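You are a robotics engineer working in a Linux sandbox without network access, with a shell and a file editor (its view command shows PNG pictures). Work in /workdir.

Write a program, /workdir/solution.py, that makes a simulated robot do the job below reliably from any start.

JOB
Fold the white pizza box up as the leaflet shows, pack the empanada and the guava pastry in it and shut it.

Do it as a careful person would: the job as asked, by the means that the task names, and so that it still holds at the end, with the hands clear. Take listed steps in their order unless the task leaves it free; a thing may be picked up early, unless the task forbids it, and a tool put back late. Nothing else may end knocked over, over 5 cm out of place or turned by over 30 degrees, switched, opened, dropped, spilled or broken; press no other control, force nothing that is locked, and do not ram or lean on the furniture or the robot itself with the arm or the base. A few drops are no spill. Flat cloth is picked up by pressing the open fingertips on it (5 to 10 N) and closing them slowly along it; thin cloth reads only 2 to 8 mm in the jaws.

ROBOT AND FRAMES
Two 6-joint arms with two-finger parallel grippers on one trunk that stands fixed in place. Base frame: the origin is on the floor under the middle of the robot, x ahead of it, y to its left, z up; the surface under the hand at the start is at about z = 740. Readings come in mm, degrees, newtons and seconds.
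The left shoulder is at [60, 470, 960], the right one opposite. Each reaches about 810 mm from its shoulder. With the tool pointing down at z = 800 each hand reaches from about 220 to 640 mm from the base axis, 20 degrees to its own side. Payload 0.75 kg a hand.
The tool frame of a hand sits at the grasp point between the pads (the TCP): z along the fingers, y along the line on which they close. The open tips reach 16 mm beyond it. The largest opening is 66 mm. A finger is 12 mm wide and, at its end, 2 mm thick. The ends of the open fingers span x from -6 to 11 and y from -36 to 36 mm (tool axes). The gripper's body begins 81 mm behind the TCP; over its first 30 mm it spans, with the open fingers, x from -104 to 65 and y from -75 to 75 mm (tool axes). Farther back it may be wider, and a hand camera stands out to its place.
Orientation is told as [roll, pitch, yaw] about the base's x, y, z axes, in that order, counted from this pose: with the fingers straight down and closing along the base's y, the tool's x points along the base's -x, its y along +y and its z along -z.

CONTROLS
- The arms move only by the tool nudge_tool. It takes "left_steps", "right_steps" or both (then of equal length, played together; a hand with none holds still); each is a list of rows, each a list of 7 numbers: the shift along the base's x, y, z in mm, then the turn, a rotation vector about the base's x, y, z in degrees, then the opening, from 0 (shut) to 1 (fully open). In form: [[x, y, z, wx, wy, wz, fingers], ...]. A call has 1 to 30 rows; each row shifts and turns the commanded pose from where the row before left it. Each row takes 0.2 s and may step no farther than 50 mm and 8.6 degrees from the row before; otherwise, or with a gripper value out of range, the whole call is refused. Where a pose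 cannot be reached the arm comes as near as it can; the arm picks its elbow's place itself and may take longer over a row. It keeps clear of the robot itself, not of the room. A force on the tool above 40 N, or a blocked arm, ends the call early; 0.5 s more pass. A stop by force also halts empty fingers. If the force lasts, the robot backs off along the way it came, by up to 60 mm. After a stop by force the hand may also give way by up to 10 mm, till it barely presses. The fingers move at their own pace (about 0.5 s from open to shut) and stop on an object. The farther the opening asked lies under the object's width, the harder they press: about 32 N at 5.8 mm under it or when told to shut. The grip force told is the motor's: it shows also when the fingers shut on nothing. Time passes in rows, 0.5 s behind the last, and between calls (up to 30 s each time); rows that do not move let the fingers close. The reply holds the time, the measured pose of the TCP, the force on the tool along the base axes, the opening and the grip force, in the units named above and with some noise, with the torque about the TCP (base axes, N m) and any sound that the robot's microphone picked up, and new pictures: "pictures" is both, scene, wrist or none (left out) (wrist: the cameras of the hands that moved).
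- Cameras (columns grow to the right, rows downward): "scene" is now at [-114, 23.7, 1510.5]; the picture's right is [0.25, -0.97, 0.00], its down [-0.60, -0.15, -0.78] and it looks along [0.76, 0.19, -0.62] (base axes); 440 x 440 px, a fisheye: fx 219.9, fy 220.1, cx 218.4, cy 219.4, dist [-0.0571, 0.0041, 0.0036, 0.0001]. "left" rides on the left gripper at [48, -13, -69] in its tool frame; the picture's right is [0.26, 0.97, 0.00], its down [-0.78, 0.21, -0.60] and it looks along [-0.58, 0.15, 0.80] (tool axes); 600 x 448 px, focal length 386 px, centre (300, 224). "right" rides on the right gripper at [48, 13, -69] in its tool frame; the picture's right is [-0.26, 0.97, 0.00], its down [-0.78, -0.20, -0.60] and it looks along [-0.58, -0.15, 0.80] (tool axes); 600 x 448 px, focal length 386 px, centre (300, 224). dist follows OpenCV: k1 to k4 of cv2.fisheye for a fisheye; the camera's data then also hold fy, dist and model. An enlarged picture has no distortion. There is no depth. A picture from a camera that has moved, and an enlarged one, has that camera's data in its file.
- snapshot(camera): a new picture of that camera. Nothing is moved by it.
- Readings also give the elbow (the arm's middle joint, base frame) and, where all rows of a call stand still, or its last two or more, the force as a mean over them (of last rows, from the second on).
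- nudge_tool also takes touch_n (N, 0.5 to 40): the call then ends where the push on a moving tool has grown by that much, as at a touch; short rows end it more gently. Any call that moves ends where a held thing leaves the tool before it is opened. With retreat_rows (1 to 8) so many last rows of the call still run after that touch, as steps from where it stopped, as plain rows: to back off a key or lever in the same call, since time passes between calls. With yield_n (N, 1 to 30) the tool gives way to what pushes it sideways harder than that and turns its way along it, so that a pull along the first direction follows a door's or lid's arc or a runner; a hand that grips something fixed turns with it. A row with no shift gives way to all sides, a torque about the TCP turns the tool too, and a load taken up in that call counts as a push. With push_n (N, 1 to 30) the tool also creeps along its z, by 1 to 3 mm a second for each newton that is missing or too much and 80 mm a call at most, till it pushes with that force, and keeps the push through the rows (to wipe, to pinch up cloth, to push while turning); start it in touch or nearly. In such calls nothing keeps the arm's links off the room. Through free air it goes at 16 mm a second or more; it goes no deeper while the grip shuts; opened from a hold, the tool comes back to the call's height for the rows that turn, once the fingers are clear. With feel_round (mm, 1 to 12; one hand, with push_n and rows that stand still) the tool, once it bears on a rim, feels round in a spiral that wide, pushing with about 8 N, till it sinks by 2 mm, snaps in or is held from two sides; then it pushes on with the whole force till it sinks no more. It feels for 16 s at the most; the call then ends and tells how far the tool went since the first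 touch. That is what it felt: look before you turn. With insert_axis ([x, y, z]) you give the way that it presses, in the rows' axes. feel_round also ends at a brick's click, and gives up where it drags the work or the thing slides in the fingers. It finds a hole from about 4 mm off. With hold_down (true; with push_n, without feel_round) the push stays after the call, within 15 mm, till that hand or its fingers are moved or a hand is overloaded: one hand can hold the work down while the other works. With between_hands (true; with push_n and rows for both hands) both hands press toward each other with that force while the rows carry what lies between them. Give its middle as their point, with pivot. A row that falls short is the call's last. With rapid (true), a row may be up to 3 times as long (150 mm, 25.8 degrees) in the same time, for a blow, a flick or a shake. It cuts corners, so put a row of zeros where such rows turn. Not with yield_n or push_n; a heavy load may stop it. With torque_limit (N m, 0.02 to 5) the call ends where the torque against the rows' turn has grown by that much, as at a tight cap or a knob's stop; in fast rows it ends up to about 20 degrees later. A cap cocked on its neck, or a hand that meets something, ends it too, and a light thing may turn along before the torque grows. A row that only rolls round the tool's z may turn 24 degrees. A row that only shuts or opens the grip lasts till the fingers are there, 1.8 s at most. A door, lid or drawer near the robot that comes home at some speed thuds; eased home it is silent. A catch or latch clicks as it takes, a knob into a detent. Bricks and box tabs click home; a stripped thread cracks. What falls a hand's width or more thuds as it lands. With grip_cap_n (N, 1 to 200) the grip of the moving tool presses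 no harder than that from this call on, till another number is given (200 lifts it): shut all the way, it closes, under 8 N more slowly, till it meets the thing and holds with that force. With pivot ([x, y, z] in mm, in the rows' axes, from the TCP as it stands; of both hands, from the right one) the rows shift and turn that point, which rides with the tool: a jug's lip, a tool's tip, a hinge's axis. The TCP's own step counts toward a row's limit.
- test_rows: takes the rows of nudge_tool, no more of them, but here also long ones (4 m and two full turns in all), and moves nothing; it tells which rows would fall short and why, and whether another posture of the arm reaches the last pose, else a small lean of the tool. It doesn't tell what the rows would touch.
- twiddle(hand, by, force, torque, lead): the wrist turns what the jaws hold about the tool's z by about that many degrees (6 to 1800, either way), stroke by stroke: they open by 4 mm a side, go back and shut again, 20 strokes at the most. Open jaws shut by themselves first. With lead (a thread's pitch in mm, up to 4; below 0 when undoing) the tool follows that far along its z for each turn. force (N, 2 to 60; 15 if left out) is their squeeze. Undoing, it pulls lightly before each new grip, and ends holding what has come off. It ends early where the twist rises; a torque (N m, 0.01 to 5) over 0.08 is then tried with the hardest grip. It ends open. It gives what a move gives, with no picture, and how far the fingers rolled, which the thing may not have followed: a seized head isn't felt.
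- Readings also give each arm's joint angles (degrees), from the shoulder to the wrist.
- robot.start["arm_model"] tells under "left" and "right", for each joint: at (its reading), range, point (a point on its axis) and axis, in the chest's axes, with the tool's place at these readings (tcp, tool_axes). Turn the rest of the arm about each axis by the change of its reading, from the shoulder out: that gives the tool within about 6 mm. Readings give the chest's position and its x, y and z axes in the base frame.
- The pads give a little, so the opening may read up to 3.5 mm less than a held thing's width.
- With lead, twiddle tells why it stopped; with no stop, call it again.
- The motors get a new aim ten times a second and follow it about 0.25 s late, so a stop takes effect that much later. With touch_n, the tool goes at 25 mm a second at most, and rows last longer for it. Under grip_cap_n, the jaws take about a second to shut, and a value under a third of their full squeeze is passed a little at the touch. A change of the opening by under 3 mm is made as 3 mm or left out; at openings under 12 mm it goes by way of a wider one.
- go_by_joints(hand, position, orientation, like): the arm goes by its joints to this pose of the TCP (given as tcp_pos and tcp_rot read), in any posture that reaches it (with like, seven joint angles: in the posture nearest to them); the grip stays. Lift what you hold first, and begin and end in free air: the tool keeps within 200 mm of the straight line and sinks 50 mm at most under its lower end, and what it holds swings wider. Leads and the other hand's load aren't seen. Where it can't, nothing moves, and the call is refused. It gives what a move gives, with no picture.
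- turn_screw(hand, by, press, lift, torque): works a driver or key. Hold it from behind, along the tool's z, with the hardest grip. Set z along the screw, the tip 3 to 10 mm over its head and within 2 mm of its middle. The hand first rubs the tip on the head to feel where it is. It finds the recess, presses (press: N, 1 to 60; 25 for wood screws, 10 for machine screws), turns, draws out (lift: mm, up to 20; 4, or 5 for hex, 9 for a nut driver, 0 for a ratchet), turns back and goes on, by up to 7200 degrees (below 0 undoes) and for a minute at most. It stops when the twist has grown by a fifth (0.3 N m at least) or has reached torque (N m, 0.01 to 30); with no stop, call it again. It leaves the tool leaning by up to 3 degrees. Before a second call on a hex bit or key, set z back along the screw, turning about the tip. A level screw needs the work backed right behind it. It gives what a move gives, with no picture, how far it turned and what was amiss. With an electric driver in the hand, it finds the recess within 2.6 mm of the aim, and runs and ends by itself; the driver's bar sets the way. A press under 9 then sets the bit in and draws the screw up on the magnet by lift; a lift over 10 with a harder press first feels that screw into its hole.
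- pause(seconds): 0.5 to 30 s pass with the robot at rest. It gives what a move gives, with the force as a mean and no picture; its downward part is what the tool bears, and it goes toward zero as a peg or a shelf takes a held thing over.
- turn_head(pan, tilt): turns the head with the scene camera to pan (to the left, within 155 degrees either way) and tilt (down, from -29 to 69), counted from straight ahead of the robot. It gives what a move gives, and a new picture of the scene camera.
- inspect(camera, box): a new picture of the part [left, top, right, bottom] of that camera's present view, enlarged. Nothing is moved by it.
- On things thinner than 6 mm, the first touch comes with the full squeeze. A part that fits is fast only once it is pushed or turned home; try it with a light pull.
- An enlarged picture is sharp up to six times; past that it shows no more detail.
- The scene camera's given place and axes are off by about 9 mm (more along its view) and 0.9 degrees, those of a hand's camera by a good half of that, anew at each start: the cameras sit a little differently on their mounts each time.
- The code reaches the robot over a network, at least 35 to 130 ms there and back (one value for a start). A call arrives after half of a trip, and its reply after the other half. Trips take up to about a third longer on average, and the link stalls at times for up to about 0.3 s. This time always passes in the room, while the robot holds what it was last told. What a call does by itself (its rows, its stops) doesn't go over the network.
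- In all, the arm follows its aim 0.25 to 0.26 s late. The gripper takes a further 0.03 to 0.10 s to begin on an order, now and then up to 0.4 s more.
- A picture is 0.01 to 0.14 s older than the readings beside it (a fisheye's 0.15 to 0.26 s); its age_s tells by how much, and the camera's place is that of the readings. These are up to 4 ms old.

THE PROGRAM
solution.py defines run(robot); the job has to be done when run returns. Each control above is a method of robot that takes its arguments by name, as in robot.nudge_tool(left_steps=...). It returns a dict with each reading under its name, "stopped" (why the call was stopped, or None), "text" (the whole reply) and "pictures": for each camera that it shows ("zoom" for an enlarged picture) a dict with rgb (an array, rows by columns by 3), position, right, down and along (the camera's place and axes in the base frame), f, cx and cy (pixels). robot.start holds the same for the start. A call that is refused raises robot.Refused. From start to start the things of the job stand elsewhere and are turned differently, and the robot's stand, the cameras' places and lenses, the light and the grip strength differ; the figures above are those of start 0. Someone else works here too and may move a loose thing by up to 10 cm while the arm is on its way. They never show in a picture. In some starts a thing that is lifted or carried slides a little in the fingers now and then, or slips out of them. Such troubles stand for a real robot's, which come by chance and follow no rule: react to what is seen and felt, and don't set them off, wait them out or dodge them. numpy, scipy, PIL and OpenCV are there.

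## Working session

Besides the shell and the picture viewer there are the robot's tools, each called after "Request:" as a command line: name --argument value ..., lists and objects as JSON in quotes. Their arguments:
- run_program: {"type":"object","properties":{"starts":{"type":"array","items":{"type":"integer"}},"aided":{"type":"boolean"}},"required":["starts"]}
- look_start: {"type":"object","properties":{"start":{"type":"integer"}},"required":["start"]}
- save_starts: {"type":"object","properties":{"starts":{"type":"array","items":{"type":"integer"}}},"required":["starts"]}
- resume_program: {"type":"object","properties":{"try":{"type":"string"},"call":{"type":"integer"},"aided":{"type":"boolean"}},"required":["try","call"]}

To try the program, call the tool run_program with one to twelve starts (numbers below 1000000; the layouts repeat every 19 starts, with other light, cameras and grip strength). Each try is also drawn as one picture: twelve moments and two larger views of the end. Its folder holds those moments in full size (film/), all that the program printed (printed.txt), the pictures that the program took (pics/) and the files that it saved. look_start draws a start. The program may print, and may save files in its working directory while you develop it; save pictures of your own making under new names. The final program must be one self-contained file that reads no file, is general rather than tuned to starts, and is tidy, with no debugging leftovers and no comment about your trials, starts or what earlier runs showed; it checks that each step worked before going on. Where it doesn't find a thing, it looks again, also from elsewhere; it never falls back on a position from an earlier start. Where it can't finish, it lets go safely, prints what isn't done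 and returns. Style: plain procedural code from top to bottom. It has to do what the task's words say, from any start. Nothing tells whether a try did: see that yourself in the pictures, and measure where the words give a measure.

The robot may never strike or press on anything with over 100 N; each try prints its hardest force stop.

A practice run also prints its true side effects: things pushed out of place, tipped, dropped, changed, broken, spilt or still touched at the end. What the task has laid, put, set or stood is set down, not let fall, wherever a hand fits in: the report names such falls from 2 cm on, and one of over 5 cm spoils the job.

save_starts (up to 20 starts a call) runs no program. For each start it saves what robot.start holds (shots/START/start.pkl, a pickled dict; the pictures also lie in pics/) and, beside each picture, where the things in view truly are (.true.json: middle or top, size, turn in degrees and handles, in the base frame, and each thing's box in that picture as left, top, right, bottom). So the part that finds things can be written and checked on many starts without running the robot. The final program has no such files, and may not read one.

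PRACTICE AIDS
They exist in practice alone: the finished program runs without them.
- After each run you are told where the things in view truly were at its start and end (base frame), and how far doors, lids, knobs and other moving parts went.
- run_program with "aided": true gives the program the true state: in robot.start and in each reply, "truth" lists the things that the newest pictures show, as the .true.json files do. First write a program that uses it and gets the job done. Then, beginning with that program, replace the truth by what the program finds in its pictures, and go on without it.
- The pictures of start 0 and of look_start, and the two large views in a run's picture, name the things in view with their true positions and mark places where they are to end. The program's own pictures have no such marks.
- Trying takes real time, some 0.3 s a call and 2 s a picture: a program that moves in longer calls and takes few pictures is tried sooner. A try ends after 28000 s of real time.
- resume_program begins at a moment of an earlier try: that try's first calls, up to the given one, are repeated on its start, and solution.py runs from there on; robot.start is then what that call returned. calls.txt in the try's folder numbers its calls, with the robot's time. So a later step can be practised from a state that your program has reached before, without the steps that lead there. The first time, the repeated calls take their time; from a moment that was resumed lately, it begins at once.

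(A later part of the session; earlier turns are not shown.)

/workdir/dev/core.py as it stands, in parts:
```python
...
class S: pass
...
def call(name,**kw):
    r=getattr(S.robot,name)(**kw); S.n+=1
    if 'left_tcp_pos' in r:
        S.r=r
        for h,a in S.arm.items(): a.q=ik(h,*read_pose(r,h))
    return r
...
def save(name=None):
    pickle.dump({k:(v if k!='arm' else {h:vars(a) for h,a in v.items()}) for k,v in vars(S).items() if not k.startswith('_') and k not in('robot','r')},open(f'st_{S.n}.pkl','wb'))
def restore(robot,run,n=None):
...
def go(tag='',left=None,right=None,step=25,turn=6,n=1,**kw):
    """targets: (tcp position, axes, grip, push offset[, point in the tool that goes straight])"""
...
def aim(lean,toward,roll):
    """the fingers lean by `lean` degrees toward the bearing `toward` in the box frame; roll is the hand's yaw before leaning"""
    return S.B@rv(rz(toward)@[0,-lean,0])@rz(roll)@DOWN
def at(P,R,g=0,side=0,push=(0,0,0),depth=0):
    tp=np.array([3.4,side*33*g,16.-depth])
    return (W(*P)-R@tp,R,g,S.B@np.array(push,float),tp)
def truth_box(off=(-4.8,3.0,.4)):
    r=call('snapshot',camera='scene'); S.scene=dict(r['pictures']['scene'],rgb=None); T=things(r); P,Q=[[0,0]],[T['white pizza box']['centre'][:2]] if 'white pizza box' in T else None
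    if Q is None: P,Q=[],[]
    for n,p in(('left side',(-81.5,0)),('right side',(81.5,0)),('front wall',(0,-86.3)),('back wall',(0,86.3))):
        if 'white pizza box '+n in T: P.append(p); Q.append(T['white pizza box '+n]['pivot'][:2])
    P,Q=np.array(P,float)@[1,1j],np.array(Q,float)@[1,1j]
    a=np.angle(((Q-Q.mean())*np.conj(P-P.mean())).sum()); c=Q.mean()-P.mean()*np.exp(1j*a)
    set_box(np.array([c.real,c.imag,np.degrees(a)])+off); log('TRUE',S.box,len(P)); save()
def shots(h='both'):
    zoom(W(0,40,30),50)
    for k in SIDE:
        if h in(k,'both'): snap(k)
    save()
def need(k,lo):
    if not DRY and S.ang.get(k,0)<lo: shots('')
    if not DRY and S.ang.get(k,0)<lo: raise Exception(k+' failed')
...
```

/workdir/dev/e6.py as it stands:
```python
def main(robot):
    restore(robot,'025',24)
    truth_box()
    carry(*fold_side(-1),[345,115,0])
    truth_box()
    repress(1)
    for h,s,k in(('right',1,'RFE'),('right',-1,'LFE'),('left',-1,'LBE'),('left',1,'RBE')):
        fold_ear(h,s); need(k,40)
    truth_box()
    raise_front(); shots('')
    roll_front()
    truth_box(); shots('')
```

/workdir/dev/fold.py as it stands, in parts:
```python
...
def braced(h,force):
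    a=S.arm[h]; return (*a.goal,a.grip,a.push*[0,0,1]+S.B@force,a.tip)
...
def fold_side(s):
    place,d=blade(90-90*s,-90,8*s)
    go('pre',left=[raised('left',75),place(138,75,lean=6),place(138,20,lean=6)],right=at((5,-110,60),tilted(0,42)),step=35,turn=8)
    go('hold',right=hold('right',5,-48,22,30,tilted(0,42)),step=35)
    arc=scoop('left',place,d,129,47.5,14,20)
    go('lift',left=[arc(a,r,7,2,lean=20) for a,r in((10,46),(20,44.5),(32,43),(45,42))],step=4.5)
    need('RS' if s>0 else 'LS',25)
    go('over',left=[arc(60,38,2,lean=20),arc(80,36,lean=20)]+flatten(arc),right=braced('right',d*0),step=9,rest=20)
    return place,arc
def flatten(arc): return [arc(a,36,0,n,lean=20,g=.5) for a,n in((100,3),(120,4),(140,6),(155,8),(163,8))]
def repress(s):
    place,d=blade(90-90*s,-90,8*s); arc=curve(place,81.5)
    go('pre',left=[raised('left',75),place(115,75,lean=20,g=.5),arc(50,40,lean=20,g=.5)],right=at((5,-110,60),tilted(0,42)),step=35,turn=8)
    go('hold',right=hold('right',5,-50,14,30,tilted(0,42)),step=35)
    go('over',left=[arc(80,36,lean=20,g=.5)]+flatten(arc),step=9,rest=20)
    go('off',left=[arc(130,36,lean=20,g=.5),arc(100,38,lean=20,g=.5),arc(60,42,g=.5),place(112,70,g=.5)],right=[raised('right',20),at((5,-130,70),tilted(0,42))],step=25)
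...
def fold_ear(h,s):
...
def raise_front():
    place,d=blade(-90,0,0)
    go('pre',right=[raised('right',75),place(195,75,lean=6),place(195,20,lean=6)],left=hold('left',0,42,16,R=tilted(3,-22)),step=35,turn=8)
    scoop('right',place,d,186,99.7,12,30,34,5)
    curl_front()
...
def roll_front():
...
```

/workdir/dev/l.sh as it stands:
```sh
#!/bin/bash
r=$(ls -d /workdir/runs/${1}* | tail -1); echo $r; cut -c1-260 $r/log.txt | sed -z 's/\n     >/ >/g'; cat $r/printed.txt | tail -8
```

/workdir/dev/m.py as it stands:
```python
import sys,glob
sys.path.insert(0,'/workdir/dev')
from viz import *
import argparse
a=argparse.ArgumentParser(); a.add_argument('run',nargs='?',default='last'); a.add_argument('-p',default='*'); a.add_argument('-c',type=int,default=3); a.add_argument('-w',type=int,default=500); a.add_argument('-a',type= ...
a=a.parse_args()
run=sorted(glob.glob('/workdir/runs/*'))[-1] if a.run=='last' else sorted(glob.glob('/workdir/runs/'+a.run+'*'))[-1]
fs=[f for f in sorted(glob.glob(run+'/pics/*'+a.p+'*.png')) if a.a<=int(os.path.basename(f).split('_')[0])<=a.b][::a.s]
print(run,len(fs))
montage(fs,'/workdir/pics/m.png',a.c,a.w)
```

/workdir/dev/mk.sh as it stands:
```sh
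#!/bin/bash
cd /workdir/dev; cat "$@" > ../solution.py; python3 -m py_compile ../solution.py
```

Request:
resume_program --try "025_start9" --call 24 --aided true

```text
start 9: the program ran to its end; ended at 71 s after 11 calls; force stops 1, the hardest at 40 N; side effects: takeout is still touched; takeout left side is still touched; picture: runs/046_start9/film.png
truly, at the start (base frame, mm): white pizza box middle [366.0, 150.0, 741.0], turned -13.0 degrees; empanada middle [306.0, -184.0, 755.0], turned -84.0 degrees; white pizza box inside top [367.0, 152.0, 743.0], turned -13.0 degrees; guava pastry middle [406.0, -183.0, 755.0], turned -94.0 degrees; small baking sheet middle [356.0, -184.0, 744.0], turned -90.0 degrees; white pizza box inner wall middle [330.0, -11.0, 741.0], turned to 0.0 degrees (shut 90.0, open 0.0); white pizza box wall top middle [336.0, 16.0, 741.0], turned to -0.0 degrees (shut 90.0, open 0.0); white pizza box front wall middle [342.0, 42.0, 741.0], turned to -0.0 degrees (shut 90.0, open 0.0); white pizza box right front ear middle [444.0, 17.0, 741.0], turned to -0.0 degrees (shut 90.0, open 0.0); white pizza box left side middle [263.0, 174.0, 741.0], turned to 0.0 degrees (shut 90.0, open 0.0); white pizza box left front ear middle [239.0, 64.0, 741.0], turned to -0.0 degrees (shut 90.0, open 0.0); white pizza box back wall middle [391.0, 258.0, 741.0], turned to -0.0 degrees (shut 90.0, open 0.0); white pizza box right side middle [469.0, 127.0, 741.0], turned to 0.0 degrees (shut 90.0, open 0.0); white pizza box left back ear middle [288.0, 281.0, 741.0], turned to 0.0 degrees (shut 90.0, open 0.0); white pizza box right back ear middle [494.0, 235.0, 741.0], turned to 0.0 degrees (shut 90.0, open 0.0); white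 pizza box lid middle [414.0, 361.0, 741.0], turned to 0.0 degrees (shut 90.0, open 0.0)
truly, at the end (base frame, mm): white pizza box middle [409.0, 149.0, 741.0], turned -2.0 degrees; empanada middle [306.0, -184.0, 755.0], turned -84.0 degrees; white pizza box inside top [409.0, 150.0, 743.0], turned -2.0 degrees; guava pastry middle [406.0, -183.0, 755.0], turned -94.0 degrees; white pizza box left side middle [348.0, 151.0, 755.0], turned to 145.8 degrees (shut 90.0, open 0.0); white pizza box front wall middle [405.0, 38.0, 742.0], turned to 0.1 degrees (shut 90.0, open 0.0); white pizza box left front ear middle [336.0, 42.0, 766.0], turned to -27.2 degrees (shut 90.0, open 0.0); white pizza box right side middle [497.0, 145.0, 765.0], turned to 75.3 degrees (shut 90.0, open 0.0); white pizza box inner wall middle [403.0, -16.0, 742.0], turned to -0.0 degrees (shut 90.0, open 0.0); white pizza box left back ear middle [345.0, 259.0, 765.0], turned to -27.2 degrees (shut 90.0, open 0.0); white pizza box back wall middle [414.0, 259.0, 741.0], turned to 0.1 degrees (shut 90.0, open 0.0); white pizza box right back ear middle [501.0, 255.0, 765.0], turned to -0.8 degrees (shut 90.0, open 0.0); white pizza box lid middle [418.0, 365.0, 742.0], turned to -0.1 degrees (shut 90.0, open 0.0); white pizza box left lid wing middle [322.0, 372.0, 742.0], turned to 0.3 degrees (shut 90.0, open 0.0); white pizza box right lid wing middle [513.0, 364.0, 742.0], turned to 0.2 degrees (shut 90.0, open 0.0); small baking sheet middle [356.0, -184.0, 744.0], turned -90.0 degrees
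truly, parts that move: white pizza box inner wall turns from 90 (shut) to 0 (open) degrees: 0 at the start, 0 to 0 on the way, -0 at the end; white pizza box wall top turns from 90 (shut) to 0 (open) degrees: -0 at the start, -0 to 0.8 on the way, 0.8 at the end; white pizza box front wall turns from 90 (shut) to 0 (open) degrees: -0 at the start, -0 to 0.1 on the way, 0.1 at the end; white pizza box right front ear turns from 90 (shut) to 0 (open) degrees: -0 at the start, -0 to -0 on the way, -0 at the end; white pizza box left side turns from 90 (shut) to 0 (open) degrees: 0 at the start, 0 to 145.8 on the way, 145.8 at the end; white pizza box left front ear turns from 90 (shut) to 0 (open) degrees: -0 at the start, -27.3 to -0 on the way, -27.2 at the end; white pizza box back wall turns from 90 (shut) to 0 (open) degrees: -0 at the start, -0.1 to 0.3 on the way, 0.1 at the end; white pizza box right side turns from 90 (shut) to 0 (open) degrees: 0 at the start, 0 to 75.5 on the way, 75.3 at the end
```

```bash
cd /workdir; dev/l.sh
```

```text
/workdir/runs/046_start9
TRUE [399.6 151.4   0.1] 5
26 pre l at -137.5,9.0,20.3 err 0.5,1.0,0.3 F 2,-3,4 w66 r379 
26 pre r at 6.6,-110.1,64.7 err 1.6,-0.1,4.7 F -3,-3,1 w0 r506  > RS=76 RBE=-0.8 WT=0.8 box=(404,148,742,0,0)
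27 hold r at 3.2,-50.3,0.3 err -1.8,-2.3,-2.6 F -9,-11,29 w0 r554  > box=(404,149,741,0,0)
28 land l at -137.1,8.8,0.4 err 0.9,0.8,-0.1 F -1,1,11 w66 r379 
29 push l at -130.3,8.9,0.4 err -1.3,0.9,-0.1 F -14,8,5 w66 r385 
29 push r at 3.3,-50.2,0.4 err -1.7,-2.2,-2.5 F -5,-13,30 w0 r554 
30 lift l at -123.5,12.4,16.1 err -4.1,4.4,-4.7 F -15,3,-8 w66 r398  > LS=19 box=(408,149,741,-2,0)
31 out l at -139.6,7.5,7.4 err -0.4,-0.5,0.4 F 5,-7,-5 w66 r352  > LS=3.4
32 down l at -139.6,9.0,0.9 err -1.3,1.0,0.4 F -2,-1,10 w66 r350 
33 push l at -129.0,7.5,1.1 err -0.7,-0.5,0.6 F -7,7,5 w66 r356 
34 lift l at -114.0,7.2,31.4 err -1.8,-0.8,1.2 F -10,2,-5 w66 r365  > LS=45
   text: ['stopped in row 14 (left hand): the force on the tool passed its limit at 40 N (the readings are from after the stop); the commanded pose is now the measured one']
35 over l at -51.6,5.5,21.5 err 0.0,0.0,0.0 F -2,-0,6 w33 r390 STOP
35 over r at 5.8,-50.6,0.9 err 0.0,0.0,0.0 F 4,2,1 w0 r555 STOP > LS=146 LBE=-27 LFE=-27 box=(409,149,741,-2,0)
CRASH Exception('stopped') [('run', 177), ('main', 439), ('fold_side', 376), ('go', 126)]
```

```bash
cd /workdir/dev; python3 - <<'E'
s=open('fold.py').read()
s=s.replace("((100,3),(120,4),(140,6),(155,8),(163,8))","((100,3),(120,4),(135,6),(145,7))")
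s=s.replace("right=braced('right',d*0),step=9,rest=20)","right=braced('right',d*0),step=9,rest=2); wait(8)")
s=s.replace("flatten(arc),step=9,rest=20)","flatten(arc),step=9,rest=2); wait(8)")
s="def wait(t): call('pause',seconds=t); save()\n"+s
open('fold.py','w').write(s)
E
./mk.sh core.py see.py cal.py fold.py e6.py; python3 dry.py 650
```

```text
 13.6 out     n5   gap  32  | l r390 pl2! st314 lo83 q[ 64  25 120 -37  31   4]
 15.2 down    n1   gap  63  | l r353 pl0! st332 lo77 q[ 63  26 120 -38  30   6]
 16.0 push    n3   gap  55  | l r357 pl4! st322 lo77 q[ 62  26 119 -37  30   4]
 24.2 pinch   n6   gap  13! | l r399 pl45 st301 lo98 q[ 52  28 109  -4  41 -35] | r r552 pl157 st162 lo33 q[45 42 84 55 35  4]
 34.4 over    n10  gap  13! | l r566 pl168 st146 lo92 q[ 42  49  70  13  77 -53]
 37.4 off     n9   gap  13! | l r555 pl176 st161 lo99 q[ 39  49  59   8  82 -52] | r r490 pl104 st218 lo42 q[ 47  33 102  67  30  -9]
 49.0 ear     n13  gap  61  | l r426 pl37 st185 lo74 q[ 49  25 124  26  19  26] | r r507 pl5! st206 lo81 q[66 36 97 27 31 45]
 57.2 ear     n10  gap  53  | l r342 pl6! st301 lo84 q[ 45  14 141  53  22  -5] | r r519 pl29 st299 lo54 q[67 50 74  1 29 67]
time 115.60000000000004
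```

Request:
resume_program --try "025_start9" --call 24 --aided true

```text
start 9: the program ran to its end; ended at 124 s after 30 calls; force stops 0; side effects: takeout is still touched; picture: runs/047_start9/film.png
truly, at the start (base frame, mm): white pizza box middle [366.0, 150.0, 741.0], turned -13.0 degrees; empanada middle [306.0, -184.0, 755.0], turned -84.0 degrees; white pizza box inside top [367.0, 152.0, 743.0], turned -13.0 degrees; guava pastry middle [406.0, -183.0, 755.0], turned -94.0 degrees; small baking sheet middle [356.0, -184.0, 744.0], turned -90.0 degrees; white pizza box inner wall middle [330.0, -11.0, 741.0], turned to 0.0 degrees (shut 90.0, open 0.0); white pizza box wall top middle [336.0, 16.0, 741.0], turned to -0.0 degrees (shut 90.0, open 0.0); white pizza box front wall middle [342.0, 42.0, 741.0], turned to -0.0 degrees (shut 90.0, open 0.0); white pizza box right front ear middle [444.0, 17.0, 741.0], turned to -0.0 degrees (shut 90.0, open 0.0); white pizza box left side middle [263.0, 174.0, 741.0], turned to 0.0 degrees (shut 90.0, open 0.0); white pizza box left front ear middle [239.0, 64.0, 741.0], turned to -0.0 degrees (shut 90.0, open 0.0); white pizza box back wall middle [391.0, 258.0, 741.0], turned to -0.0 degrees (shut 90.0, open 0.0); white pizza box right side middle [469.0, 127.0, 741.0], turned to 0.0 degrees (shut 90.0, open 0.0); white pizza box left back ear middle [288.0, 281.0, 741.0], turned to 0.0 degrees (shut 90.0, open 0.0); white pizza box right back ear middle [494.0, 235.0, 741.0], turned to 0.0 degrees (shut 90.0, open 0.0); white pizza box lid middle [414.0, 361.0, 741.0], turned to 0.0 degrees (shut 90.0, open 0.0)
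truly, at the end (base frame, mm): white pizza box middle [355.0, 127.0, 741.0], turned 14.0 degrees; empanada middle [306.0, -184.0, 755.0], turned -84.0 degrees; white pizza box inside top [355.0, 129.0, 743.0], turned 14.0 degrees; guava pastry middle [406.0, -183.0, 755.0], turned -94.0 degrees; white pizza box left side middle [274.0, 107.0, 766.0], turned to 85.1 degrees (shut 90.0, open 0.0); white pizza box left front ear middle [303.0, -2.0, 766.0], turned to 1.8 degrees (shut 90.0, open 0.0); white pizza box back wall middle [328.0, 235.0, 741.0], turned to 0.2 degrees (shut 90.0, open 0.0); white pizza box left back ear middle [244.0, 213.0, 765.0], turned to -7.9 degrees (shut 90.0, open 0.0); white pizza box front wall middle [382.0, 20.0, 742.0], turned to -0.0 degrees (shut 90.0, open 0.0); white pizza box right side middle [441.0, 149.0, 765.0], turned to 72.6 degrees (shut 90.0, open 0.0); white pizza box inner wall middle [396.0, -33.0, 742.0], turned to 1.4 degrees (shut 90.0, open 0.0); white pizza box right back ear middle [414.0, 256.0, 764.0], turned to -0.5 degrees (shut 90.0, open 0.0); white pizza box right front ear middle [441.0, 50.0, 772.0], turned to 63.0 degrees (shut 90.0, open 0.0); white pizza box lid middle [302.0, 337.0, 742.0], turned to -0.2 degrees (shut 90.0, open 0.0); white pizza box left lid wing middle [209.0, 317.0, 742.0], turned to 0.2 degrees (shut 90.0, open 0.0); small baking sheet middle [356.0, -184.0, 744.0], turned -90.0 degrees
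truly, parts that move: white pizza box inner wall turns from 90 (shut) to 0 (open) degrees: 0 at the start, 0 to 1.8 on the way, 1.4 at the end; white pizza box wall top turns from 90 (shut) to 0 (open) degrees: -0 at the start, -0 to 0.8 on the way, 0.2 at the end; white pizza box front wall turns from 90 (shut) to 0 (open) degrees: -0 at the start, -2.9 to 0.3 on the way, -0 at the end; white pizza box right front ear turns from 90 (shut) to 0 (open) degrees: -0 at the start, -8.9 to 123.3 on the way, 63 at the end; white pizza box left side turns from 90 (shut) to 0 (open) degrees: 0 at the start, 0 to 144.2 on the way, 85.1 at the end; white pizza box left front ear turns from 90 (shut) to 0 (open) degrees: -0 at the start, -22.4 to 10 on the way, 1.8 at the end; white pizza box back wall turns from 90 (shut) to 0 (open) degrees: -0 at the start, -0.1 to 0.9 on the way, 0.2 at the end; white pizza box right side turns from 90 (shut) to 0 (open) degrees: 0 at the start, 0 to 138.8 on the way, 72.6 at the end
```

```bash
cd /workdir; dev/l.sh | tail -n +12
```

```text
33 push l at -129.3,7.4,1.1 err -1.0,-0.6,0.6 F -10,7,10 w66 r356 
34 lift l at -113.9,7.6,31.4 err -1.4,-0.4,1.2 F -10,2,-5 w66 r364  > LS=45
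35 over l at -54.2,6.3,22.8 err -0.9,-1.7,1.6 F -12,5,14 w34 r388 
35 over r at 5.4,-50.2,0.4 err 0.4,-2.2,-2.5 F -4,-4,28 w0 r555  > LS=141 LBE=-13 LFE=-13
37 off l at -118.3,8.7,23.3 err -0.3,0.7,-1.8 F 1,-2,4 w53 r373  > LS=85 LBE=-7.9 LFE=-7.9 box=(409,149,741,-2,0)
TRUE [403.8 151.8  -1.8] 5
39 pinch l at -82.7,8.4,22.5 err -0.1,0.4,1.5 F -4,4,0 w2 r398 
39 pinch r at 6.0,-131.0,71.6 err 1.0,-1.0,1.6 F 8,10,-6 w0 r488  > LS=86 box=(410,147,742,-2,0)
40 carry l at -81.2,8.7,21.4 err 1.3,0.7,0.4 F -2,5,5 w2 r399  > box=(353,110,741,0,0)
41 let l at -84.4,8.7,69.3 err 0.6,0.7,-0.7 F -1,1,-6 w40 r404  > LS=85
TRUE [347.8 113.    0.6] 5
43 pre l at 106.4,8.4,28.3 err -0.8,0.4,-2.8 F 4,-2,2 w33 r573 
43 pre r at 3.5,-110.7,58.1 err -1.5,-0.7,-1.9 F -2,-2,-1 w0 r444  > RFE=-0.8
44 hold r at 5.0,-52.2,1.4 err -0.0,-2.2,-1.5 F -5,-5,21 w0 r492  > box=(353,111,741,0,0)
45 over l at 57.9,10.2,23.2 err 5.9,2.2,2.0 F 20,-10,2 w34 r531  > RS=138 RBE=-7.0 RFE=-7.0
47 off l at 110.9,10.2,66.4 err -1.1,2.2,-3.6 F -1,1,-6 w33 r557 
47 off r at 5.1,-130.2,68.8 err 0.1,-0.2,-1.2 F 5,3,-4 w0 r430  > RS=82 RBE=-0.5 RFE=-0.5 box=(337,110,742,0,0)
48 ear l at 56.6,41.3,3.4 err -1.8,1.3,0.5 F -6,5,23 w0 r423 
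48 ear r at 120.5,-110.9,45.1 err -1.1,-1.0,0.1 F -8,-8,1 w0 r543  > RS=73 box=(339,110,741,0,0)
49 ear r at 48.9,-84.8,42.6 err -0.2,-3.1,-2.4 F -7,-12,3 w0 r519  > RFE=123
50 off r at 70.3,-116.8,96.1 err 1.1,-1.6,1.1 F -1,0,-6 w0 r507  > RFE=63
51 ear l at -59.1,42.2,3.6 err -1.5,2.2,0.7 F -1,4,25 w0 r339 
51 ear r at -122.5,-112.3,46.2 err -0.9,-2.5,1.2 F -3,-7,2 w0 r440  > LFE=-5.7 box=(338,111,741,0,0)
52 ear r at -56.1,-86.9,40.1 err -7.1,-5.3,-4.9 F -12,-21,8 w0 r500  > LS=113 LFE=10 BW=0.9 FW=-2.9 IW=1.8 box=(356,128,742,14,1)
53 off r at -70.2,-116.0,95.7 err -1.0,-0.8,0.7 F 1,1,-6 w0 r465  > LS=85 LFE=1.8 BW=0.2 FW=-0.0 WT=0.2 box=(355,127,741,14,0)
CRASH Exception('LFE failed') [('run', 177), ('main', 444), ('need', 175)]
```

```bash
cd /workdir/dev; cat > e6.py <<'E'
def main(robot):
    restore(robot,'047',47)
    for h,s,k in(('right',1,'RFE'),('right',-1,'LFE'),('left',-1,'LBE'),('left',1,'RBE')):
        truth_box(); fold_ear(h,s); need(k,40)
    truth_box()
    raise_front(); shots('')
    roll_front()
    truth_box(); shots('')
E
./mk.sh core.py see.py cal.py fold.py e6.py; python3 dry.py 650
```

```text
  9.2 ear     n13  gap  61  | l r428 pl39 st183 lo74 q[ 49  25 123  25  19  27] | r r508 pl6! st202 lo81 q[65 36 98 27 31 43]
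time 75.80000000000003
```

Request:
resume_program --try "047_start9" --call 47 --aided true

```text
start 9: the program ran to its end; ended at 184 s after 40 calls; force stops 0; side effects: takeout is still touched; picture: runs/048_start9/film.png
truly, at the start (base frame, mm): white pizza box middle [366.0, 150.0, 741.0], turned -13.0 degrees; empanada middle [306.0, -184.0, 755.0], turned -84.0 degrees; white pizza box inside top [367.0, 152.0, 743.0], turned -13.0 degrees; guava pastry middle [406.0, -183.0, 755.0], turned -94.0 degrees; small baking sheet middle [356.0, -184.0, 744.0], turned -90.0 degrees; white pizza box inner wall middle [330.0, -11.0, 741.0], turned to 0.0 degrees (shut 90.0, open 0.0); white pizza box wall top middle [336.0, 16.0, 741.0], turned to -0.0 degrees (shut 90.0, open 0.0); white pizza box front wall middle [342.0, 42.0, 741.0], turned to -0.0 degrees (shut 90.0, open 0.0); white pizza box right front ear middle [444.0, 17.0, 741.0], turned to -0.0 degrees (shut 90.0, open 0.0); white pizza box left side middle [263.0, 174.0, 741.0], turned to 0.0 degrees (shut 90.0, open 0.0); white pizza box left front ear middle [239.0, 64.0, 741.0], turned to -0.0 degrees (shut 90.0, open 0.0); white pizza box back wall middle [391.0, 258.0, 741.0], turned to -0.0 degrees (shut 90.0, open 0.0); white pizza box right side middle [469.0, 127.0, 741.0], turned to 0.0 degrees (shut 90.0, open 0.0); white pizza box left back ear middle [288.0, 281.0, 741.0], turned to 0.0 degrees (shut 90.0, open 0.0); white pizza box right back ear middle [494.0, 235.0, 741.0], turned to 0.0 degrees (shut 90.0, open 0.0); white pizza box lid middle [414.0, 361.0, 741.0], turned to 0.0 degrees (shut 90.0, open 0.0)
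truly, at the end (base frame, mm): white pizza box middle [335.0, 109.0, 741.0], turned 0.0 degrees; empanada middle [306.0, -184.0, 755.0], turned -84.0 degrees; white pizza box inside top [335.0, 111.0, 743.0], turned 0.0 degrees; guava pastry middle [406.0, -183.0, 755.0], turned -94.0 degrees; white pizza box inner wall middle [335.0, 9.0, 800.0], turned to 32.7 degrees (shut 90.0, open 0.0); white pizza box back wall middle [334.0, 220.0, 742.0], turned to 0.4 degrees (shut 90.0, open 0.0); white pizza box wall top middle [335.0, -9.0, 780.0], turned to 56.5 degrees (shut 90.0, open 0.0); white pizza box right back ear middle [395.0, 202.0, 769.0], turned to 70.6 degrees (shut 90.0, open 0.0); white pizza box left back ear middle [276.0, 200.0, 768.0], turned to 72.8 degrees (shut 90.0, open 0.0); white pizza box front wall middle [335.0, 6.0, 759.0], turned to 47.3 degrees (shut 90.0, open 0.0); white pizza box right front ear middle [392.0, 21.0, 770.0], turned to 78.8 degrees (shut 90.0, open 0.0); white pizza box left front ear middle [280.0, 21.0, 769.0], turned to 81.3 degrees (shut 90.0, open 0.0); white pizza box right side middle [420.0, 109.0, 765.0], turned to 81.0 degrees (shut 90.0, open 0.0); white pizza box left side middle [251.0, 109.0, 765.0], turned to 83.8 degrees (shut 90.0, open 0.0); white pizza box lid middle [334.0, 325.0, 742.0], turned to -0.4 degrees (shut 90.0, open 0.0); white pizza box right lid wing middle [430.0, 329.0, 742.0], turned to 0.2 degrees (shut 90.0, open 0.0)
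truly, parts that move: white pizza box inner wall turns from 90 (shut) to 0 (open) degrees: 0 at the start, 0 to 63.6 on the way, 32.7 at the end; white pizza box wall top turns from 90 (shut) to 0 (open) degrees: -0 at the start, -0 to 105.3 on the way, 56.5 at the end; white pizza box front wall turns from 90 (shut) to 0 (open) degrees: -0 at the start, -0 to 90.5 on the way, 47.3 at the end; white pizza box right front ear turns from 90 (shut) to 0 (open) degrees: -0 at the start, -0.5 to 110.7 on the way, 78.8 at the end; white pizza box left side turns from 90 (shut) to 0 (open) degrees: 0 at the start, 0 to 144.2 on the way, 83.8 at the end; white pizza box left front ear turns from 90 (shut) to 0 (open) degrees: -0 at the start, -22.4 to 112.1 on the way, 81.3 at the end; white pizza box back wall turns from 90 (shut) to 0 (open) degrees: -0 at the start, -0.1 to 0.4 on the way, 0.4 at the end; white pizza box right side turns from 90 (shut) to 0 (open) degrees: 0 at the start, 0 to 138.8 on the way, 81 at the end
```

```bash
cd /workdir; dev/l.sh
```

```text
/workdir/runs/048_start9
TRUE [332.4 113.2   0.4] 5
49 ear l at 57.1,41.2,3.5 err -1.3,1.2,0.6 F 1,1,24 w0 r412 
49 ear r at 121.0,-111.0,45.6 err -0.7,-1.1,0.6 F -5,-6,2 w0 r533  > box=(337,110,741,0,0)
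50 ear r at 49.1,-84.6,43.3 err 0.1,-3.0,-1.7 F -7,-11,2 w0 r511  > RS=84 RFE=111
51 off r at 70.1,-115.8,96.6 err 0.9,-0.6,1.6 F -1,0,-6 w0 r498  > RS=80 RFE=57
TRUE [332.4 113.    0.4] 5
53 ear l at -58.8,42.2,3.4 err -1.2,2.2,0.5 F 0,3,28 w0 r329 
53 ear r at -122.1,-111.3,47.0 err -0.4,-1.4,2.0 F 0,-1,2 w0 r434  > box=(336,112,741,0,0)
54 ear r at -50.3,-83.7,42.5 err -1.3,-2.1,-2.5 F -5,-10,3 w0 r493  > LS=92 LFE=112 box=(337,112,741,1,0)
55 off r at -69.5,-116.1,96.5 err -0.3,-0.9,1.5 F 1,-1,-6 w0 r457  > LS=84 LFE=57
TRUE [332.  115.2   1.1] 5
57 ear l at -121.2,110.2,46.0 err 0.5,0.3,1.0 F -2,2,1 w0 r246 
57 ear r at -53.0,-19.6,2.2 err -1.0,-2.6,-0.7 F -1,-3,26 w0 r510  > box=(336,116,741,1,0)
58 ear l at -50.0,71.3,44.2 err 1.5,0.9,-0.8 F -5,6,4 w0 r324  > LS=82 LBE=139 box=(337,116,741,1,0)
59 off l at -69.8,114.9,95.7 err -0.6,-0.3,0.7 F -1,1,-7 w0 r285  > LS=79 LBE=73
TRUE [331.8 119.2   0.9] 5
61 ear l at 121.3,110.7,46.6 err -0.4,0.8,1.6 F -3,1,2 w0 r387 
61 ear r at 63.6,-18.2,1.1 err -0.4,-1.2,-1.8 F 6,9,23 w0 r569  > box=(336,114,741,1,0)
62 ear l at 50.7,72.1,44.3 err -0.9,1.7,-0.7 F -7,7,4 w0 r348  > RS=78 RBE=136 box=(336,115,741,1,0)
63 off l at 70.1,116.3,95.9 err 0.9,1.0,0.9 F -2,0,-6 w0 r342  > RS=77 RBE=71
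TRUE [331.4 117.6   0.9] 5
65 pre l at -1.3,43.9,3.1 err -1.3,1.9,0.2 F -2,6,26 w0 r348 
65 pre r at 0.1,-194.3,21.6 err 0.1,0.7,1.6 F -1,0,1 w66 r489  > box=(334,109,741,0,0)
66 land r at -0.5,-195.8,-1.7 err -0.5,-0.8,-2.2 F 1,0,10 w66 r488 
67 push l at -1.2,44.0,3.0 err -1.2,2.0,0.1 F -3,11,26 w0 r347 
67 push r at -1.6,-190.4,-1.6 err -1.6,-4.4,-2.1 F -8,-20,4 w66 r495 
68 lift r at -1.4,-161.3,54.8 err -1.4,4.0,4.0 F -6,-15,1 w66 r529  > FW=11 WT=38 IW=18
69 out r at 0.6,-201.0,6.2 err 0.6,-1.6,-0.8 F 3,4,-1 w66 r417  > FW=-0.0 WT=14 IW=4.0
70 down r at 0.6,-200.2,-0.6 err 0.6,-1.8,-1.1 F -3,-6,9 w66 r416 
71 push r at -3.9,-186.2,0.7 err -3.9,2.2,0.2 F -6,-7,3 w66 r424 
72 curl l at -1.0,43.3,3.0 err -1.0,1.3,0.1 F -3,3,25 w0 r348 
72 curl r at -0.9,-138.7,48.4 err -0.9,-1.3,-1.0 F -7,-16,2 w66 r548  > FW=13 WT=65 IW=17
73 curl r at -1.3,-115.3,40.2 err -1.3,-0.4,-0.8 F -8,-18,4 w66 r567  > LS=80 RS=78 LFE=72 WT=105 IW=14
74 let r at 0.6,-134.9,-0.1 err 0.6,-3.9,-2.1 F -6,-11,3 w66 r431  > LS=81 RS=79 LFE=57 FW=4.9 WT=57 IW=5.5 box=(335,109,741,0,0)
75 up r at 0.1,-92.7,43.4 err 0.1,-0.2,-0.7 F -7,-12,3 w66 r459  > LS=69 RS=68 LFE=100 FW=88 WT=43 IW=4.6
77 round r at 0.5,-135.7,69.7 err 0.5,-0.7,-0.3 F 1,2,4 w66 r422  > LFE=65 FW=41 WT=44
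78 roll r at -0.5,-77.1,67.5 err -0.5,0.1,0.6 F -5,-8,6 w66 r465  > LS=73 RS=72 LFE=86 FW=63 WT=76 IW=8.6
79 roll r at -0.4,-67.2,50.6 err -0.4,1.1,-1.7 F -6,-5,7 w66 r474  > LS=90 RS=89 LFE=88 FW=66 WT=95 IW=13
80 roll r at 0.4,-66.7,44.2 err 0.4,-4.2,2.8 F -11,-21,21 w41 r469  > LS=91 RS=91 LFE=95 FW=70 WT=74 IW=42
81 roll r at 1.2,-64.8,25.3 err 1.2,-1.6,-1.5 F -4,-15,7 w28 r528  > LS=90 RS=90 LFE=90 FW=90 WT=94 IW=47
82 roll r at 1.1,-72.8,17.7 err 1.1,-1.8,-0.2 F -6,-20,6 w21 r570  > WT=97 IW=60
83 shut r at 1.2,-82.3,17.2 err 1.2,0.7,1.2 F 9,10,1 w19 r568  > FW=89 WT=96 IW=64
84 open r at 0.3,-82.2,18.0 err 0.3,0.8,2.0 F -4,-5,-1 w33 r568  > IW=54
85 open r at 0.0,-84.0,73.3 err 0.0,-1.0,-1.7 F 1,-0,-5 w32 r573  > LS=84 RS=81 LFE=82 FW=48 WT=57 IW=33
TRUE [329.8 112.2   0.6] 5
```

```bash
cd /workdir; ls runs/048_start9/pics/*.png | head -30; python3 dev/m.py 048 -a 80 -b 90 -c 3 -w 560
```

```text
runs/048_start9/pics/069_scene.png
runs/048_start9/pics/074_scene.png
runs/048_start9/pics/079_scene.png
runs/048_start9/pics/084_scene.png
runs/048_start9/pics/089_scene.png
runs/048_start9/pics/104_zoom.png
runs/048_start9/pics/108_right.png
runs/048_start9/pics/109_right.png
runs/048_start9/pics/112_right.png
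runs/048_start9/pics/115_scene.png
runs/048_start9/pics/116_zoom.png
/workdir/runs/048_start9 2
```

View /workdir/pics/m.png

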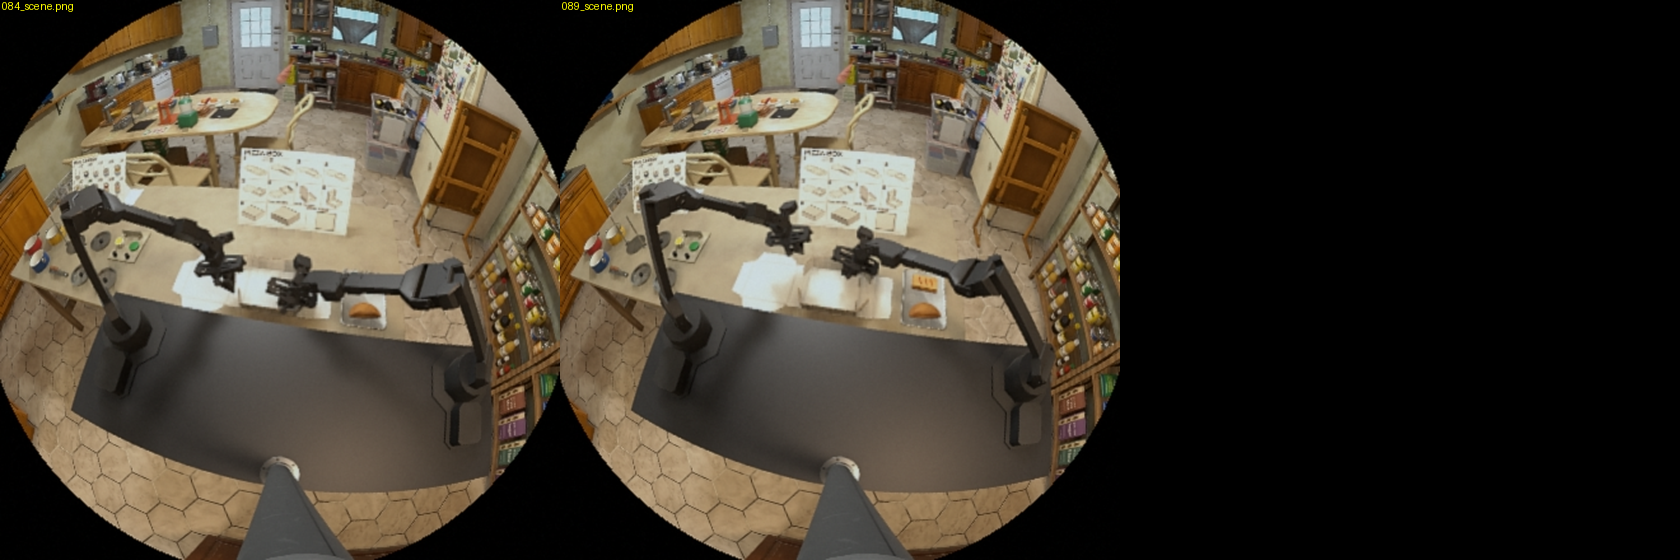

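```bash
cd /workdir; python3 dev/m.py 048 -a 108 -b 116 -p '[rz]??[hm]' -c 2 -w 520
```

```text
/workdir/runs/048_start9 4
```

View /workdir/pics/m.png

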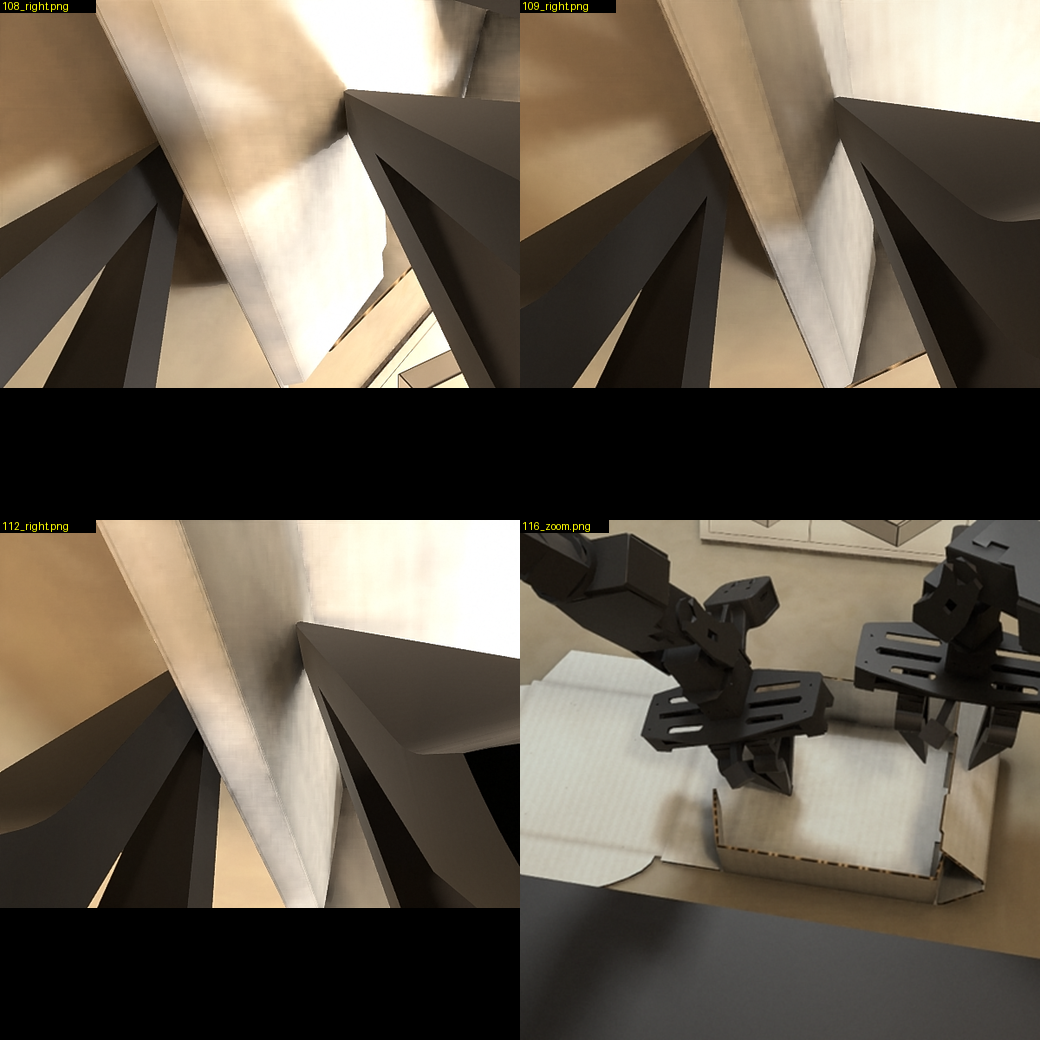

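```bash
cd /workdir/dev; cat > e6.py <<'E'
def main(robot):
    restore(robot,'048',83)
    for l in(8,14,20,26,14,6,0):
        go('twist%d'%l,right=at((0,-83,17),aim(l,90,0),0,push=(0,3,0)),n=3,rest=2,pictures='wrist')
    R=aim(0,90,0)
    go('open',right=[at((0,-83,16),R,.5)]*3)
    go('open',right=at((0,-83,75),R,.5))
    truth_box(); shots('')
E
./mk.sh core.py see.py cal.py fold.py e6.py; python3 dry.py 650
```

```text
time 13.599999999999998
```

Request:
resume_program --try "048_start9" --call 83 --aided true

```text
start 9: the program ran to its end; ended at 195 s after 11 calls; force stops 0; side effects: takeout is still touched; picture: runs/049_start9/film.png
truly, at the start (base frame, mm): white pizza box middle [366.0, 150.0, 741.0], turned -13.0 degrees; empanada middle [306.0, -184.0, 755.0], turned -84.0 degrees; white pizza box inside top [367.0, 152.0, 743.0], turned -13.0 degrees; guava pastry middle [406.0, -183.0, 755.0], turned -94.0 degrees; small baking sheet middle [356.0, -184.0, 744.0], turned -90.0 degrees; white pizza box inner wall middle [330.0, -11.0, 741.0], turned to 0.0 degrees (shut 90.0, open 0.0); white pizza box wall top middle [336.0, 16.0, 741.0], turned to -0.0 degrees (shut 90.0, open 0.0); white pizza box front wall middle [342.0, 42.0, 741.0], turned to -0.0 degrees (shut 90.0, open 0.0); white pizza box right front ear middle [444.0, 17.0, 741.0], turned to -0.0 degrees (shut 90.0, open 0.0); white pizza box left side middle [263.0, 174.0, 741.0], turned to 0.0 degrees (shut 90.0, open 0.0); white pizza box left front ear middle [239.0, 64.0, 741.0], turned to -0.0 degrees (shut 90.0, open 0.0); white pizza box back wall middle [391.0, 258.0, 741.0], turned to -0.0 degrees (shut 90.0, open 0.0); white pizza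 box right side middle [469.0, 127.0, 741.0], turned to 0.0 degrees (shut 90.0, open 0.0); white pizza box left back ear middle [288.0, 281.0, 741.0], turned to 0.0 degrees (shut 90.0, open 0.0); white pizza box right back ear middle [494.0, 235.0, 741.0], turned to 0.0 degrees (shut 90.0, open 0.0); white pizza box lid middle [414.0, 361.0, 741.0], turned to 0.0 degrees (shut 90.0, open 0.0)
truly, at the end (base frame, mm): white pizza box middle [335.0, 109.0, 741.0], turned 0.0 degrees; empanada middle [306.0, -184.0, 755.0], turned -84.0 degrees; white pizza box inside top [335.0, 111.0, 743.0], turned 0.0 degrees; guava pastry middle [406.0, -183.0, 755.0], turned -94.0 degrees; white pizza box inner wall middle [335.0, 16.0, 792.0], turned to 57.6 degrees (shut 90.0, open 0.0); white pizza box back wall middle [335.0, 220.0, 742.0], turned to 0.3 degrees (shut 90.0, open 0.0); white pizza box wall top middle [335.0, -8.0, 781.0], turned to 54.6 degrees (shut 90.0, open 0.0); white pizza box right back ear middle [393.0, 202.0, 768.0], turned to 70.6 degrees (shut 90.0, open 0.0); white pizza box left back ear middle [276.0, 200.0, 768.0], turned to 72.8 degrees (shut 90.0, open 0.0); white pizza box front wall middle [335.0, 7.0, 760.0], turned to 49.3 degrees (shut 90.0, open 0.0); white pizza box right front ear middle [391.0, 22.0, 769.0], turned to 81.7 degrees (shut 90.0, open 0.0); white pizza box left front ear middle [280.0, 22.0, 768.0], turned to 82.0 degrees (shut 90.0, open 0.0); white pizza box right side middle [419.0, 110.0, 765.0], turned to 83.6 degrees (shut 90.0, open 0.0); white pizza box left side middle [251.0, 109.0, 765.0], turned to 83.9 degrees (shut 90.0, open 0.0); white pizza box lid middle [334.0, 325.0, 742.0], turned to -0.3 degrees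 (shut 90.0, open 0.0); white pizza box right lid wing middle [430.0, 329.0, 742.0], turned to 0.2 degrees (shut 90.0, open 0.0)
truly, parts that move: white pizza box inner wall turns from 90 (shut) to 0 (open) degrees: 0 at the start, 0 to 105.4 on the way, 57.6 at the end; white pizza box wall top turns from 90 (shut) to 0 (open) degrees: -0 at the start, -0 to 105.3 on the way, 54.6 at the end; white pizza box front wall turns from 90 (shut) to 0 (open) degrees: -0 at the start, -0 to 90.5 on the way, 49.3 at the end; white pizza box right front ear turns from 90 (shut) to 0 (open) degrees: -0 at the start, -0.5 to 110.7 on the way, 81.7 at the end; white pizza box left side turns from 90 (shut) to 0 (open) degrees: 0 at the start, 0 to 91.9 on the way, 83.9 at the end; white pizza box left front ear turns from 90 (shut) to 0 (open) degrees: -0 at the start, -7.9 to 112.1 on the way, 82 at the end; white pizza box back wall turns from 90 (shut) to 0 (open) degrees: -0 at the start, -0 to 0.4 on the way, 0.3 at the end; white pizza box right side turns from 90 (shut) to 0 (open) degrees: 0 at the start, 0 to 90.8 on the way, 83.6 at the end
```

```bash
cd /workdir; dev/l.sh
```

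```text
/workdir/runs/049_start9
84 twist8 r at 1.2,-85.1,18.5 err 1.2,-2.1,1.5 F 8,8,-1 w14 r550  > RS=89 RFE=90 WT=77 IW=93
85 twist14 r at 1.1,-85.3,18.7 err 1.1,-2.3,1.7 F 7,7,0 w13 r530  > FW=90 WT=69 IW=105
86 twist20 r at 0.9,-83.9,19.1 err 0.9,-0.9,2.1 F 7,9,-1 w16 r513  > WT=66 IW=104
87 twist26 r at 0.8,-83.0,20.1 err 0.8,0.0,3.1 F 6,8,-2 w19 r495  > WT=59
88 twist14 r at 1.2,-85.0,19.2 err 1.2,-2.0,2.2 F -9,-18,7 w14 r530  > WT=73 IW=99
89 twist6 r at 1.3,-85.9,18.0 err 1.3,-2.9,1.0 F -11,-21,7 w13 r556 
90 twist0 r at 1.4,-85.6,17.7 err 1.4,-2.6,0.7 F -9,-21,4 w12 r575  > FW=90 WT=70 IW=102
91 open r at -1.0,-82.0,18.9 err -1.0,1.0,2.9 F -4,-5,1 w33 r575  > FW=87 WT=69 IW=81
92 open r at 0.2,-84.4,73.7 err 0.2,-1.4,-1.3 F -0,1,-5 w32 r579  > LS=85 RS=84 LFE=83 RFE=82 FW=49 WT=55 IW=58
TRUE [330.  112.4   0.6] 5 > LS=84
```

```bash
cd /workdir/dev; cat > e6.py <<'E'
def main(robot):
    restore(robot,'048',82)
    go('pre',right=[at((0,-80,16),aim(0,90,0),.42),at((0,-80,12),aim(-6,90,0),.42)],n=2,rest=2)
    go('shut',right=at((0,-83,12),aim(-6,90,0),0),rest=4)
    for l in(-4,-2,0,2,4,6):
        go('twist%d'%l,right=at((0,-83,12),aim(l,90,0),0),n=2,rest=2,pictures='wrist')
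        if S.ang['WT']+S.ang['IW']>177: break
    go('down',right=at((0,-83,12),aim(-3,90,0),0),n=2,rest=2,pictures='wrist')
    R=aim(0,90,0)
    go('open',right=[at((0,-83,12),R,.5)]*3)
    go('open',right=at((0,-83,75),R,.5))
    truth_box(); shots('')
E
./mk.sh core.py see.py cal.py fold.py e6.py; python3 dry.py 650
```

```text
  0.0 pre     n4   gap   5! | r r598! pl87 st244 lo87 q[63 69 30 -3 86 62]
  1.8 shut    n1   gap   6! | r r595! pl87 st244 lo87 q[62 67 33 -3 85 62]
  3.4 twist-4 n2   gap   8! | r r592 pl87 st244 lo88 q[62 64 39 -2 80 62]
  4.8 twist-2 n2   gap  12! | r r585 pl87 st245 lo89 q[62 62 44 -1 76 61]
 11.8 down    n2   gap  12! | r r585 pl87 st244 lo89 q[62 63 41 -1 78 61]
time 15.600000000000001
```

Request:
resume_program --try "048_start9" --call 82 --aided true

```text
start 9: the program ran to its end; ended at 189 s after 8 calls; force stops 0; side effects: takeout is still touched; picture: runs/050_start9/film.png
truly, at the start (base frame, mm): white pizza box middle [366.0, 150.0, 741.0], turned -13.0 degrees; empanada middle [306.0, -184.0, 755.0], turned -84.0 degrees; white pizza box inside top [367.0, 152.0, 743.0], turned -13.0 degrees; guava pastry middle [406.0, -183.0, 755.0], turned -94.0 degrees; small baking sheet middle [356.0, -184.0, 744.0], turned -90.0 degrees; white pizza box inner wall middle [330.0, -11.0, 741.0], turned to 0.0 degrees (shut 90.0, open 0.0); white pizza box wall top middle [336.0, 16.0, 741.0], turned to -0.0 degrees (shut 90.0, open 0.0); white pizza box front wall middle [342.0, 42.0, 741.0], turned to -0.0 degrees (shut 90.0, open 0.0); white pizza box right front ear middle [444.0, 17.0, 741.0], turned to -0.0 degrees (shut 90.0, open 0.0); white pizza box left side middle [263.0, 174.0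, 741.0], turned to 0.0 degrees (shut 90.0, open 0.0); white pizza box left front ear middle [239.0, 64.0, 741.0], turned to -0.0 degrees (shut 90.0, open 0.0); white pizza box back wall middle [391.0, 258.0, 741.0], turned to -0.0 degrees (shut 90.0, open 0.0); white pizza box right side middle [469.0, 127.0, 741.0], turned to 0.0 degrees (shut 90.0, open 0.0); white pizza box left back ear middle [288.0, 281.0, 741.0], turned to 0.0 degrees (shut 90.0, open 0.0); white pizza box right back ear middle [494.0, 235.0, 741.0], turned to 0.0 degrees (shut 90.0, open 0.0); white pizza box lid middle [414.0, 361.0, 741.0], turned to 0.0 degrees (shut 90.0, open 0.0)
truly, at the end (base frame, mm): white pizza box middle [336.0, 110.0, 741.0], turned 1.0 degrees; empanada middle [306.0, -184.0, 755.0], turned -84.0 degrees; white pizza box inside top [336.0, 112.0, 743.0], turned 1.0 degrees; guava pastry middle [406.0, -183.0, 755.0], turned -94.0 degrees; white pizza box inner wall middle [338.0, 17.0, 792.0], turned to 59.3 degrees (shut 90.0, open 0.0); white pizza box back wall middle [335.0, 221.0, 742.0], turned to 0.4 degrees (shut 90.0, open 0.0); white pizza box wall top middle [339.0, -7.0, 782.0], turned to 53.8 degrees (shut 90.0, open 0.0); white pizza box right back ear middle [393.0, 203.0, 768.0], turned to 70.6 degrees (shut 90.0, open 0.0); white pizza box left back ear middle [277.0, 200.0, 768.0], turned to 72.8 degrees (shut 90.0, open 0.0); white pizza box front wall middle [338.0, 8.0, 760.0], turned to 49.6 degrees (shut 90.0, open 0.0); white pizza box right front ear middle [393.0, 24.0, 768.0], turned to 82.3 degrees (shut 90.0, open 0.0); white pizza box left front ear middle [283.0, 22.0, 768.0], turned to 82.3 degrees (shut 90.0, open 0.0); white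 pizza box right side middle [420.0, 112.0, 765.0], turned to 84.2 degrees (shut 90.0, open 0.0); white pizza box left side middle [253.0, 109.0, 765.0], turned to 84.2 degrees (shut 90.0, open 0.0); white pizza box lid middle [333.0, 326.0, 742.0], turned to -0.4 degrees (shut 90.0, open 0.0); white pizza box right lid wing middle [428.0, 331.0, 742.0], turned to 0.2 degrees (shut 90.0, open 0.0)
truly, parts that move: white pizza box inner wall turns from 90 (shut) to 0 (open) degrees: 0 at the start, 0 to 110.8 on the way, 59.3 at the end; white pizza box wall top turns from 90 (shut) to 0 (open) degrees: -0 at the start, -0 to 105.3 on the way, 53.8 at the end; white pizza box front wall turns from 90 (shut) to 0 (open) degrees: -0 at the start, -0 to 90.5 on the way, 49.6 at the end; white pizza box right front ear turns from 90 (shut) to 0 (open) degrees: -0 at the start, -0.5 to 110.7 on the way, 82.3 at the end; white pizza box left side turns from 90 (shut) to 0 (open) degrees: 0 at the start, 0 to 91.9 on the way, 84.2 at the end; white pizza box left front ear turns from 90 (shut) to 0 (open) degrees: -0 at the start, -7.9 to 112.1 on the way, 82.3 at the end; white pizza box back wall turns from 90 (shut) to 0 (open) degrees: -0 at the start, -0 to 0.4 on the way, 0.4 at the end; white pizza box right side turns from 90 (shut) to 0 (open) degrees: 0 at the start, 0 to 90.8 on the way, 84.2 at the end
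```

```bash
cd /workdir; dev/l.sh
```

```text
/workdir/runs/050_start9
83 pre r at -2.8,-80.6,12.9 err -2.8,-0.6,0.9 F -12,-20,6 w28 r597  > RFE=90 FW=89 IW=57
84 shut r at 0.3,-87.7,13.8 err 0.3,-4.7,1.8 F 0,0,-2 w9 r593  > RS=89 FW=90 WT=70 IW=110 box=(336,110,741,1,0)
85 twist-4 r at 0.6,-87.3,13.8 err 0.6,-4.3,1.8 F 8,12,1 w9 r587 
86 down r at 0.7,-87.2,13.8 err 0.7,-4.2,1.8 F 8,12,0 w8 r584 
87 open r at -0.1,-83.6,9.4 err -0.1,-0.6,-2.6 F 1,3,-3 w34 r575  > FW=88 WT=72 IW=87
88 open r at 0.0,-83.3,73.5 err 0.0,-0.3,-1.5 F -0,-0,-5 w34 r580  > LS=85 RS=85 LFE=83 RFE=83 FW=50 WT=54 IW=60
TRUE [331.6 113.4   1.4] 5
```

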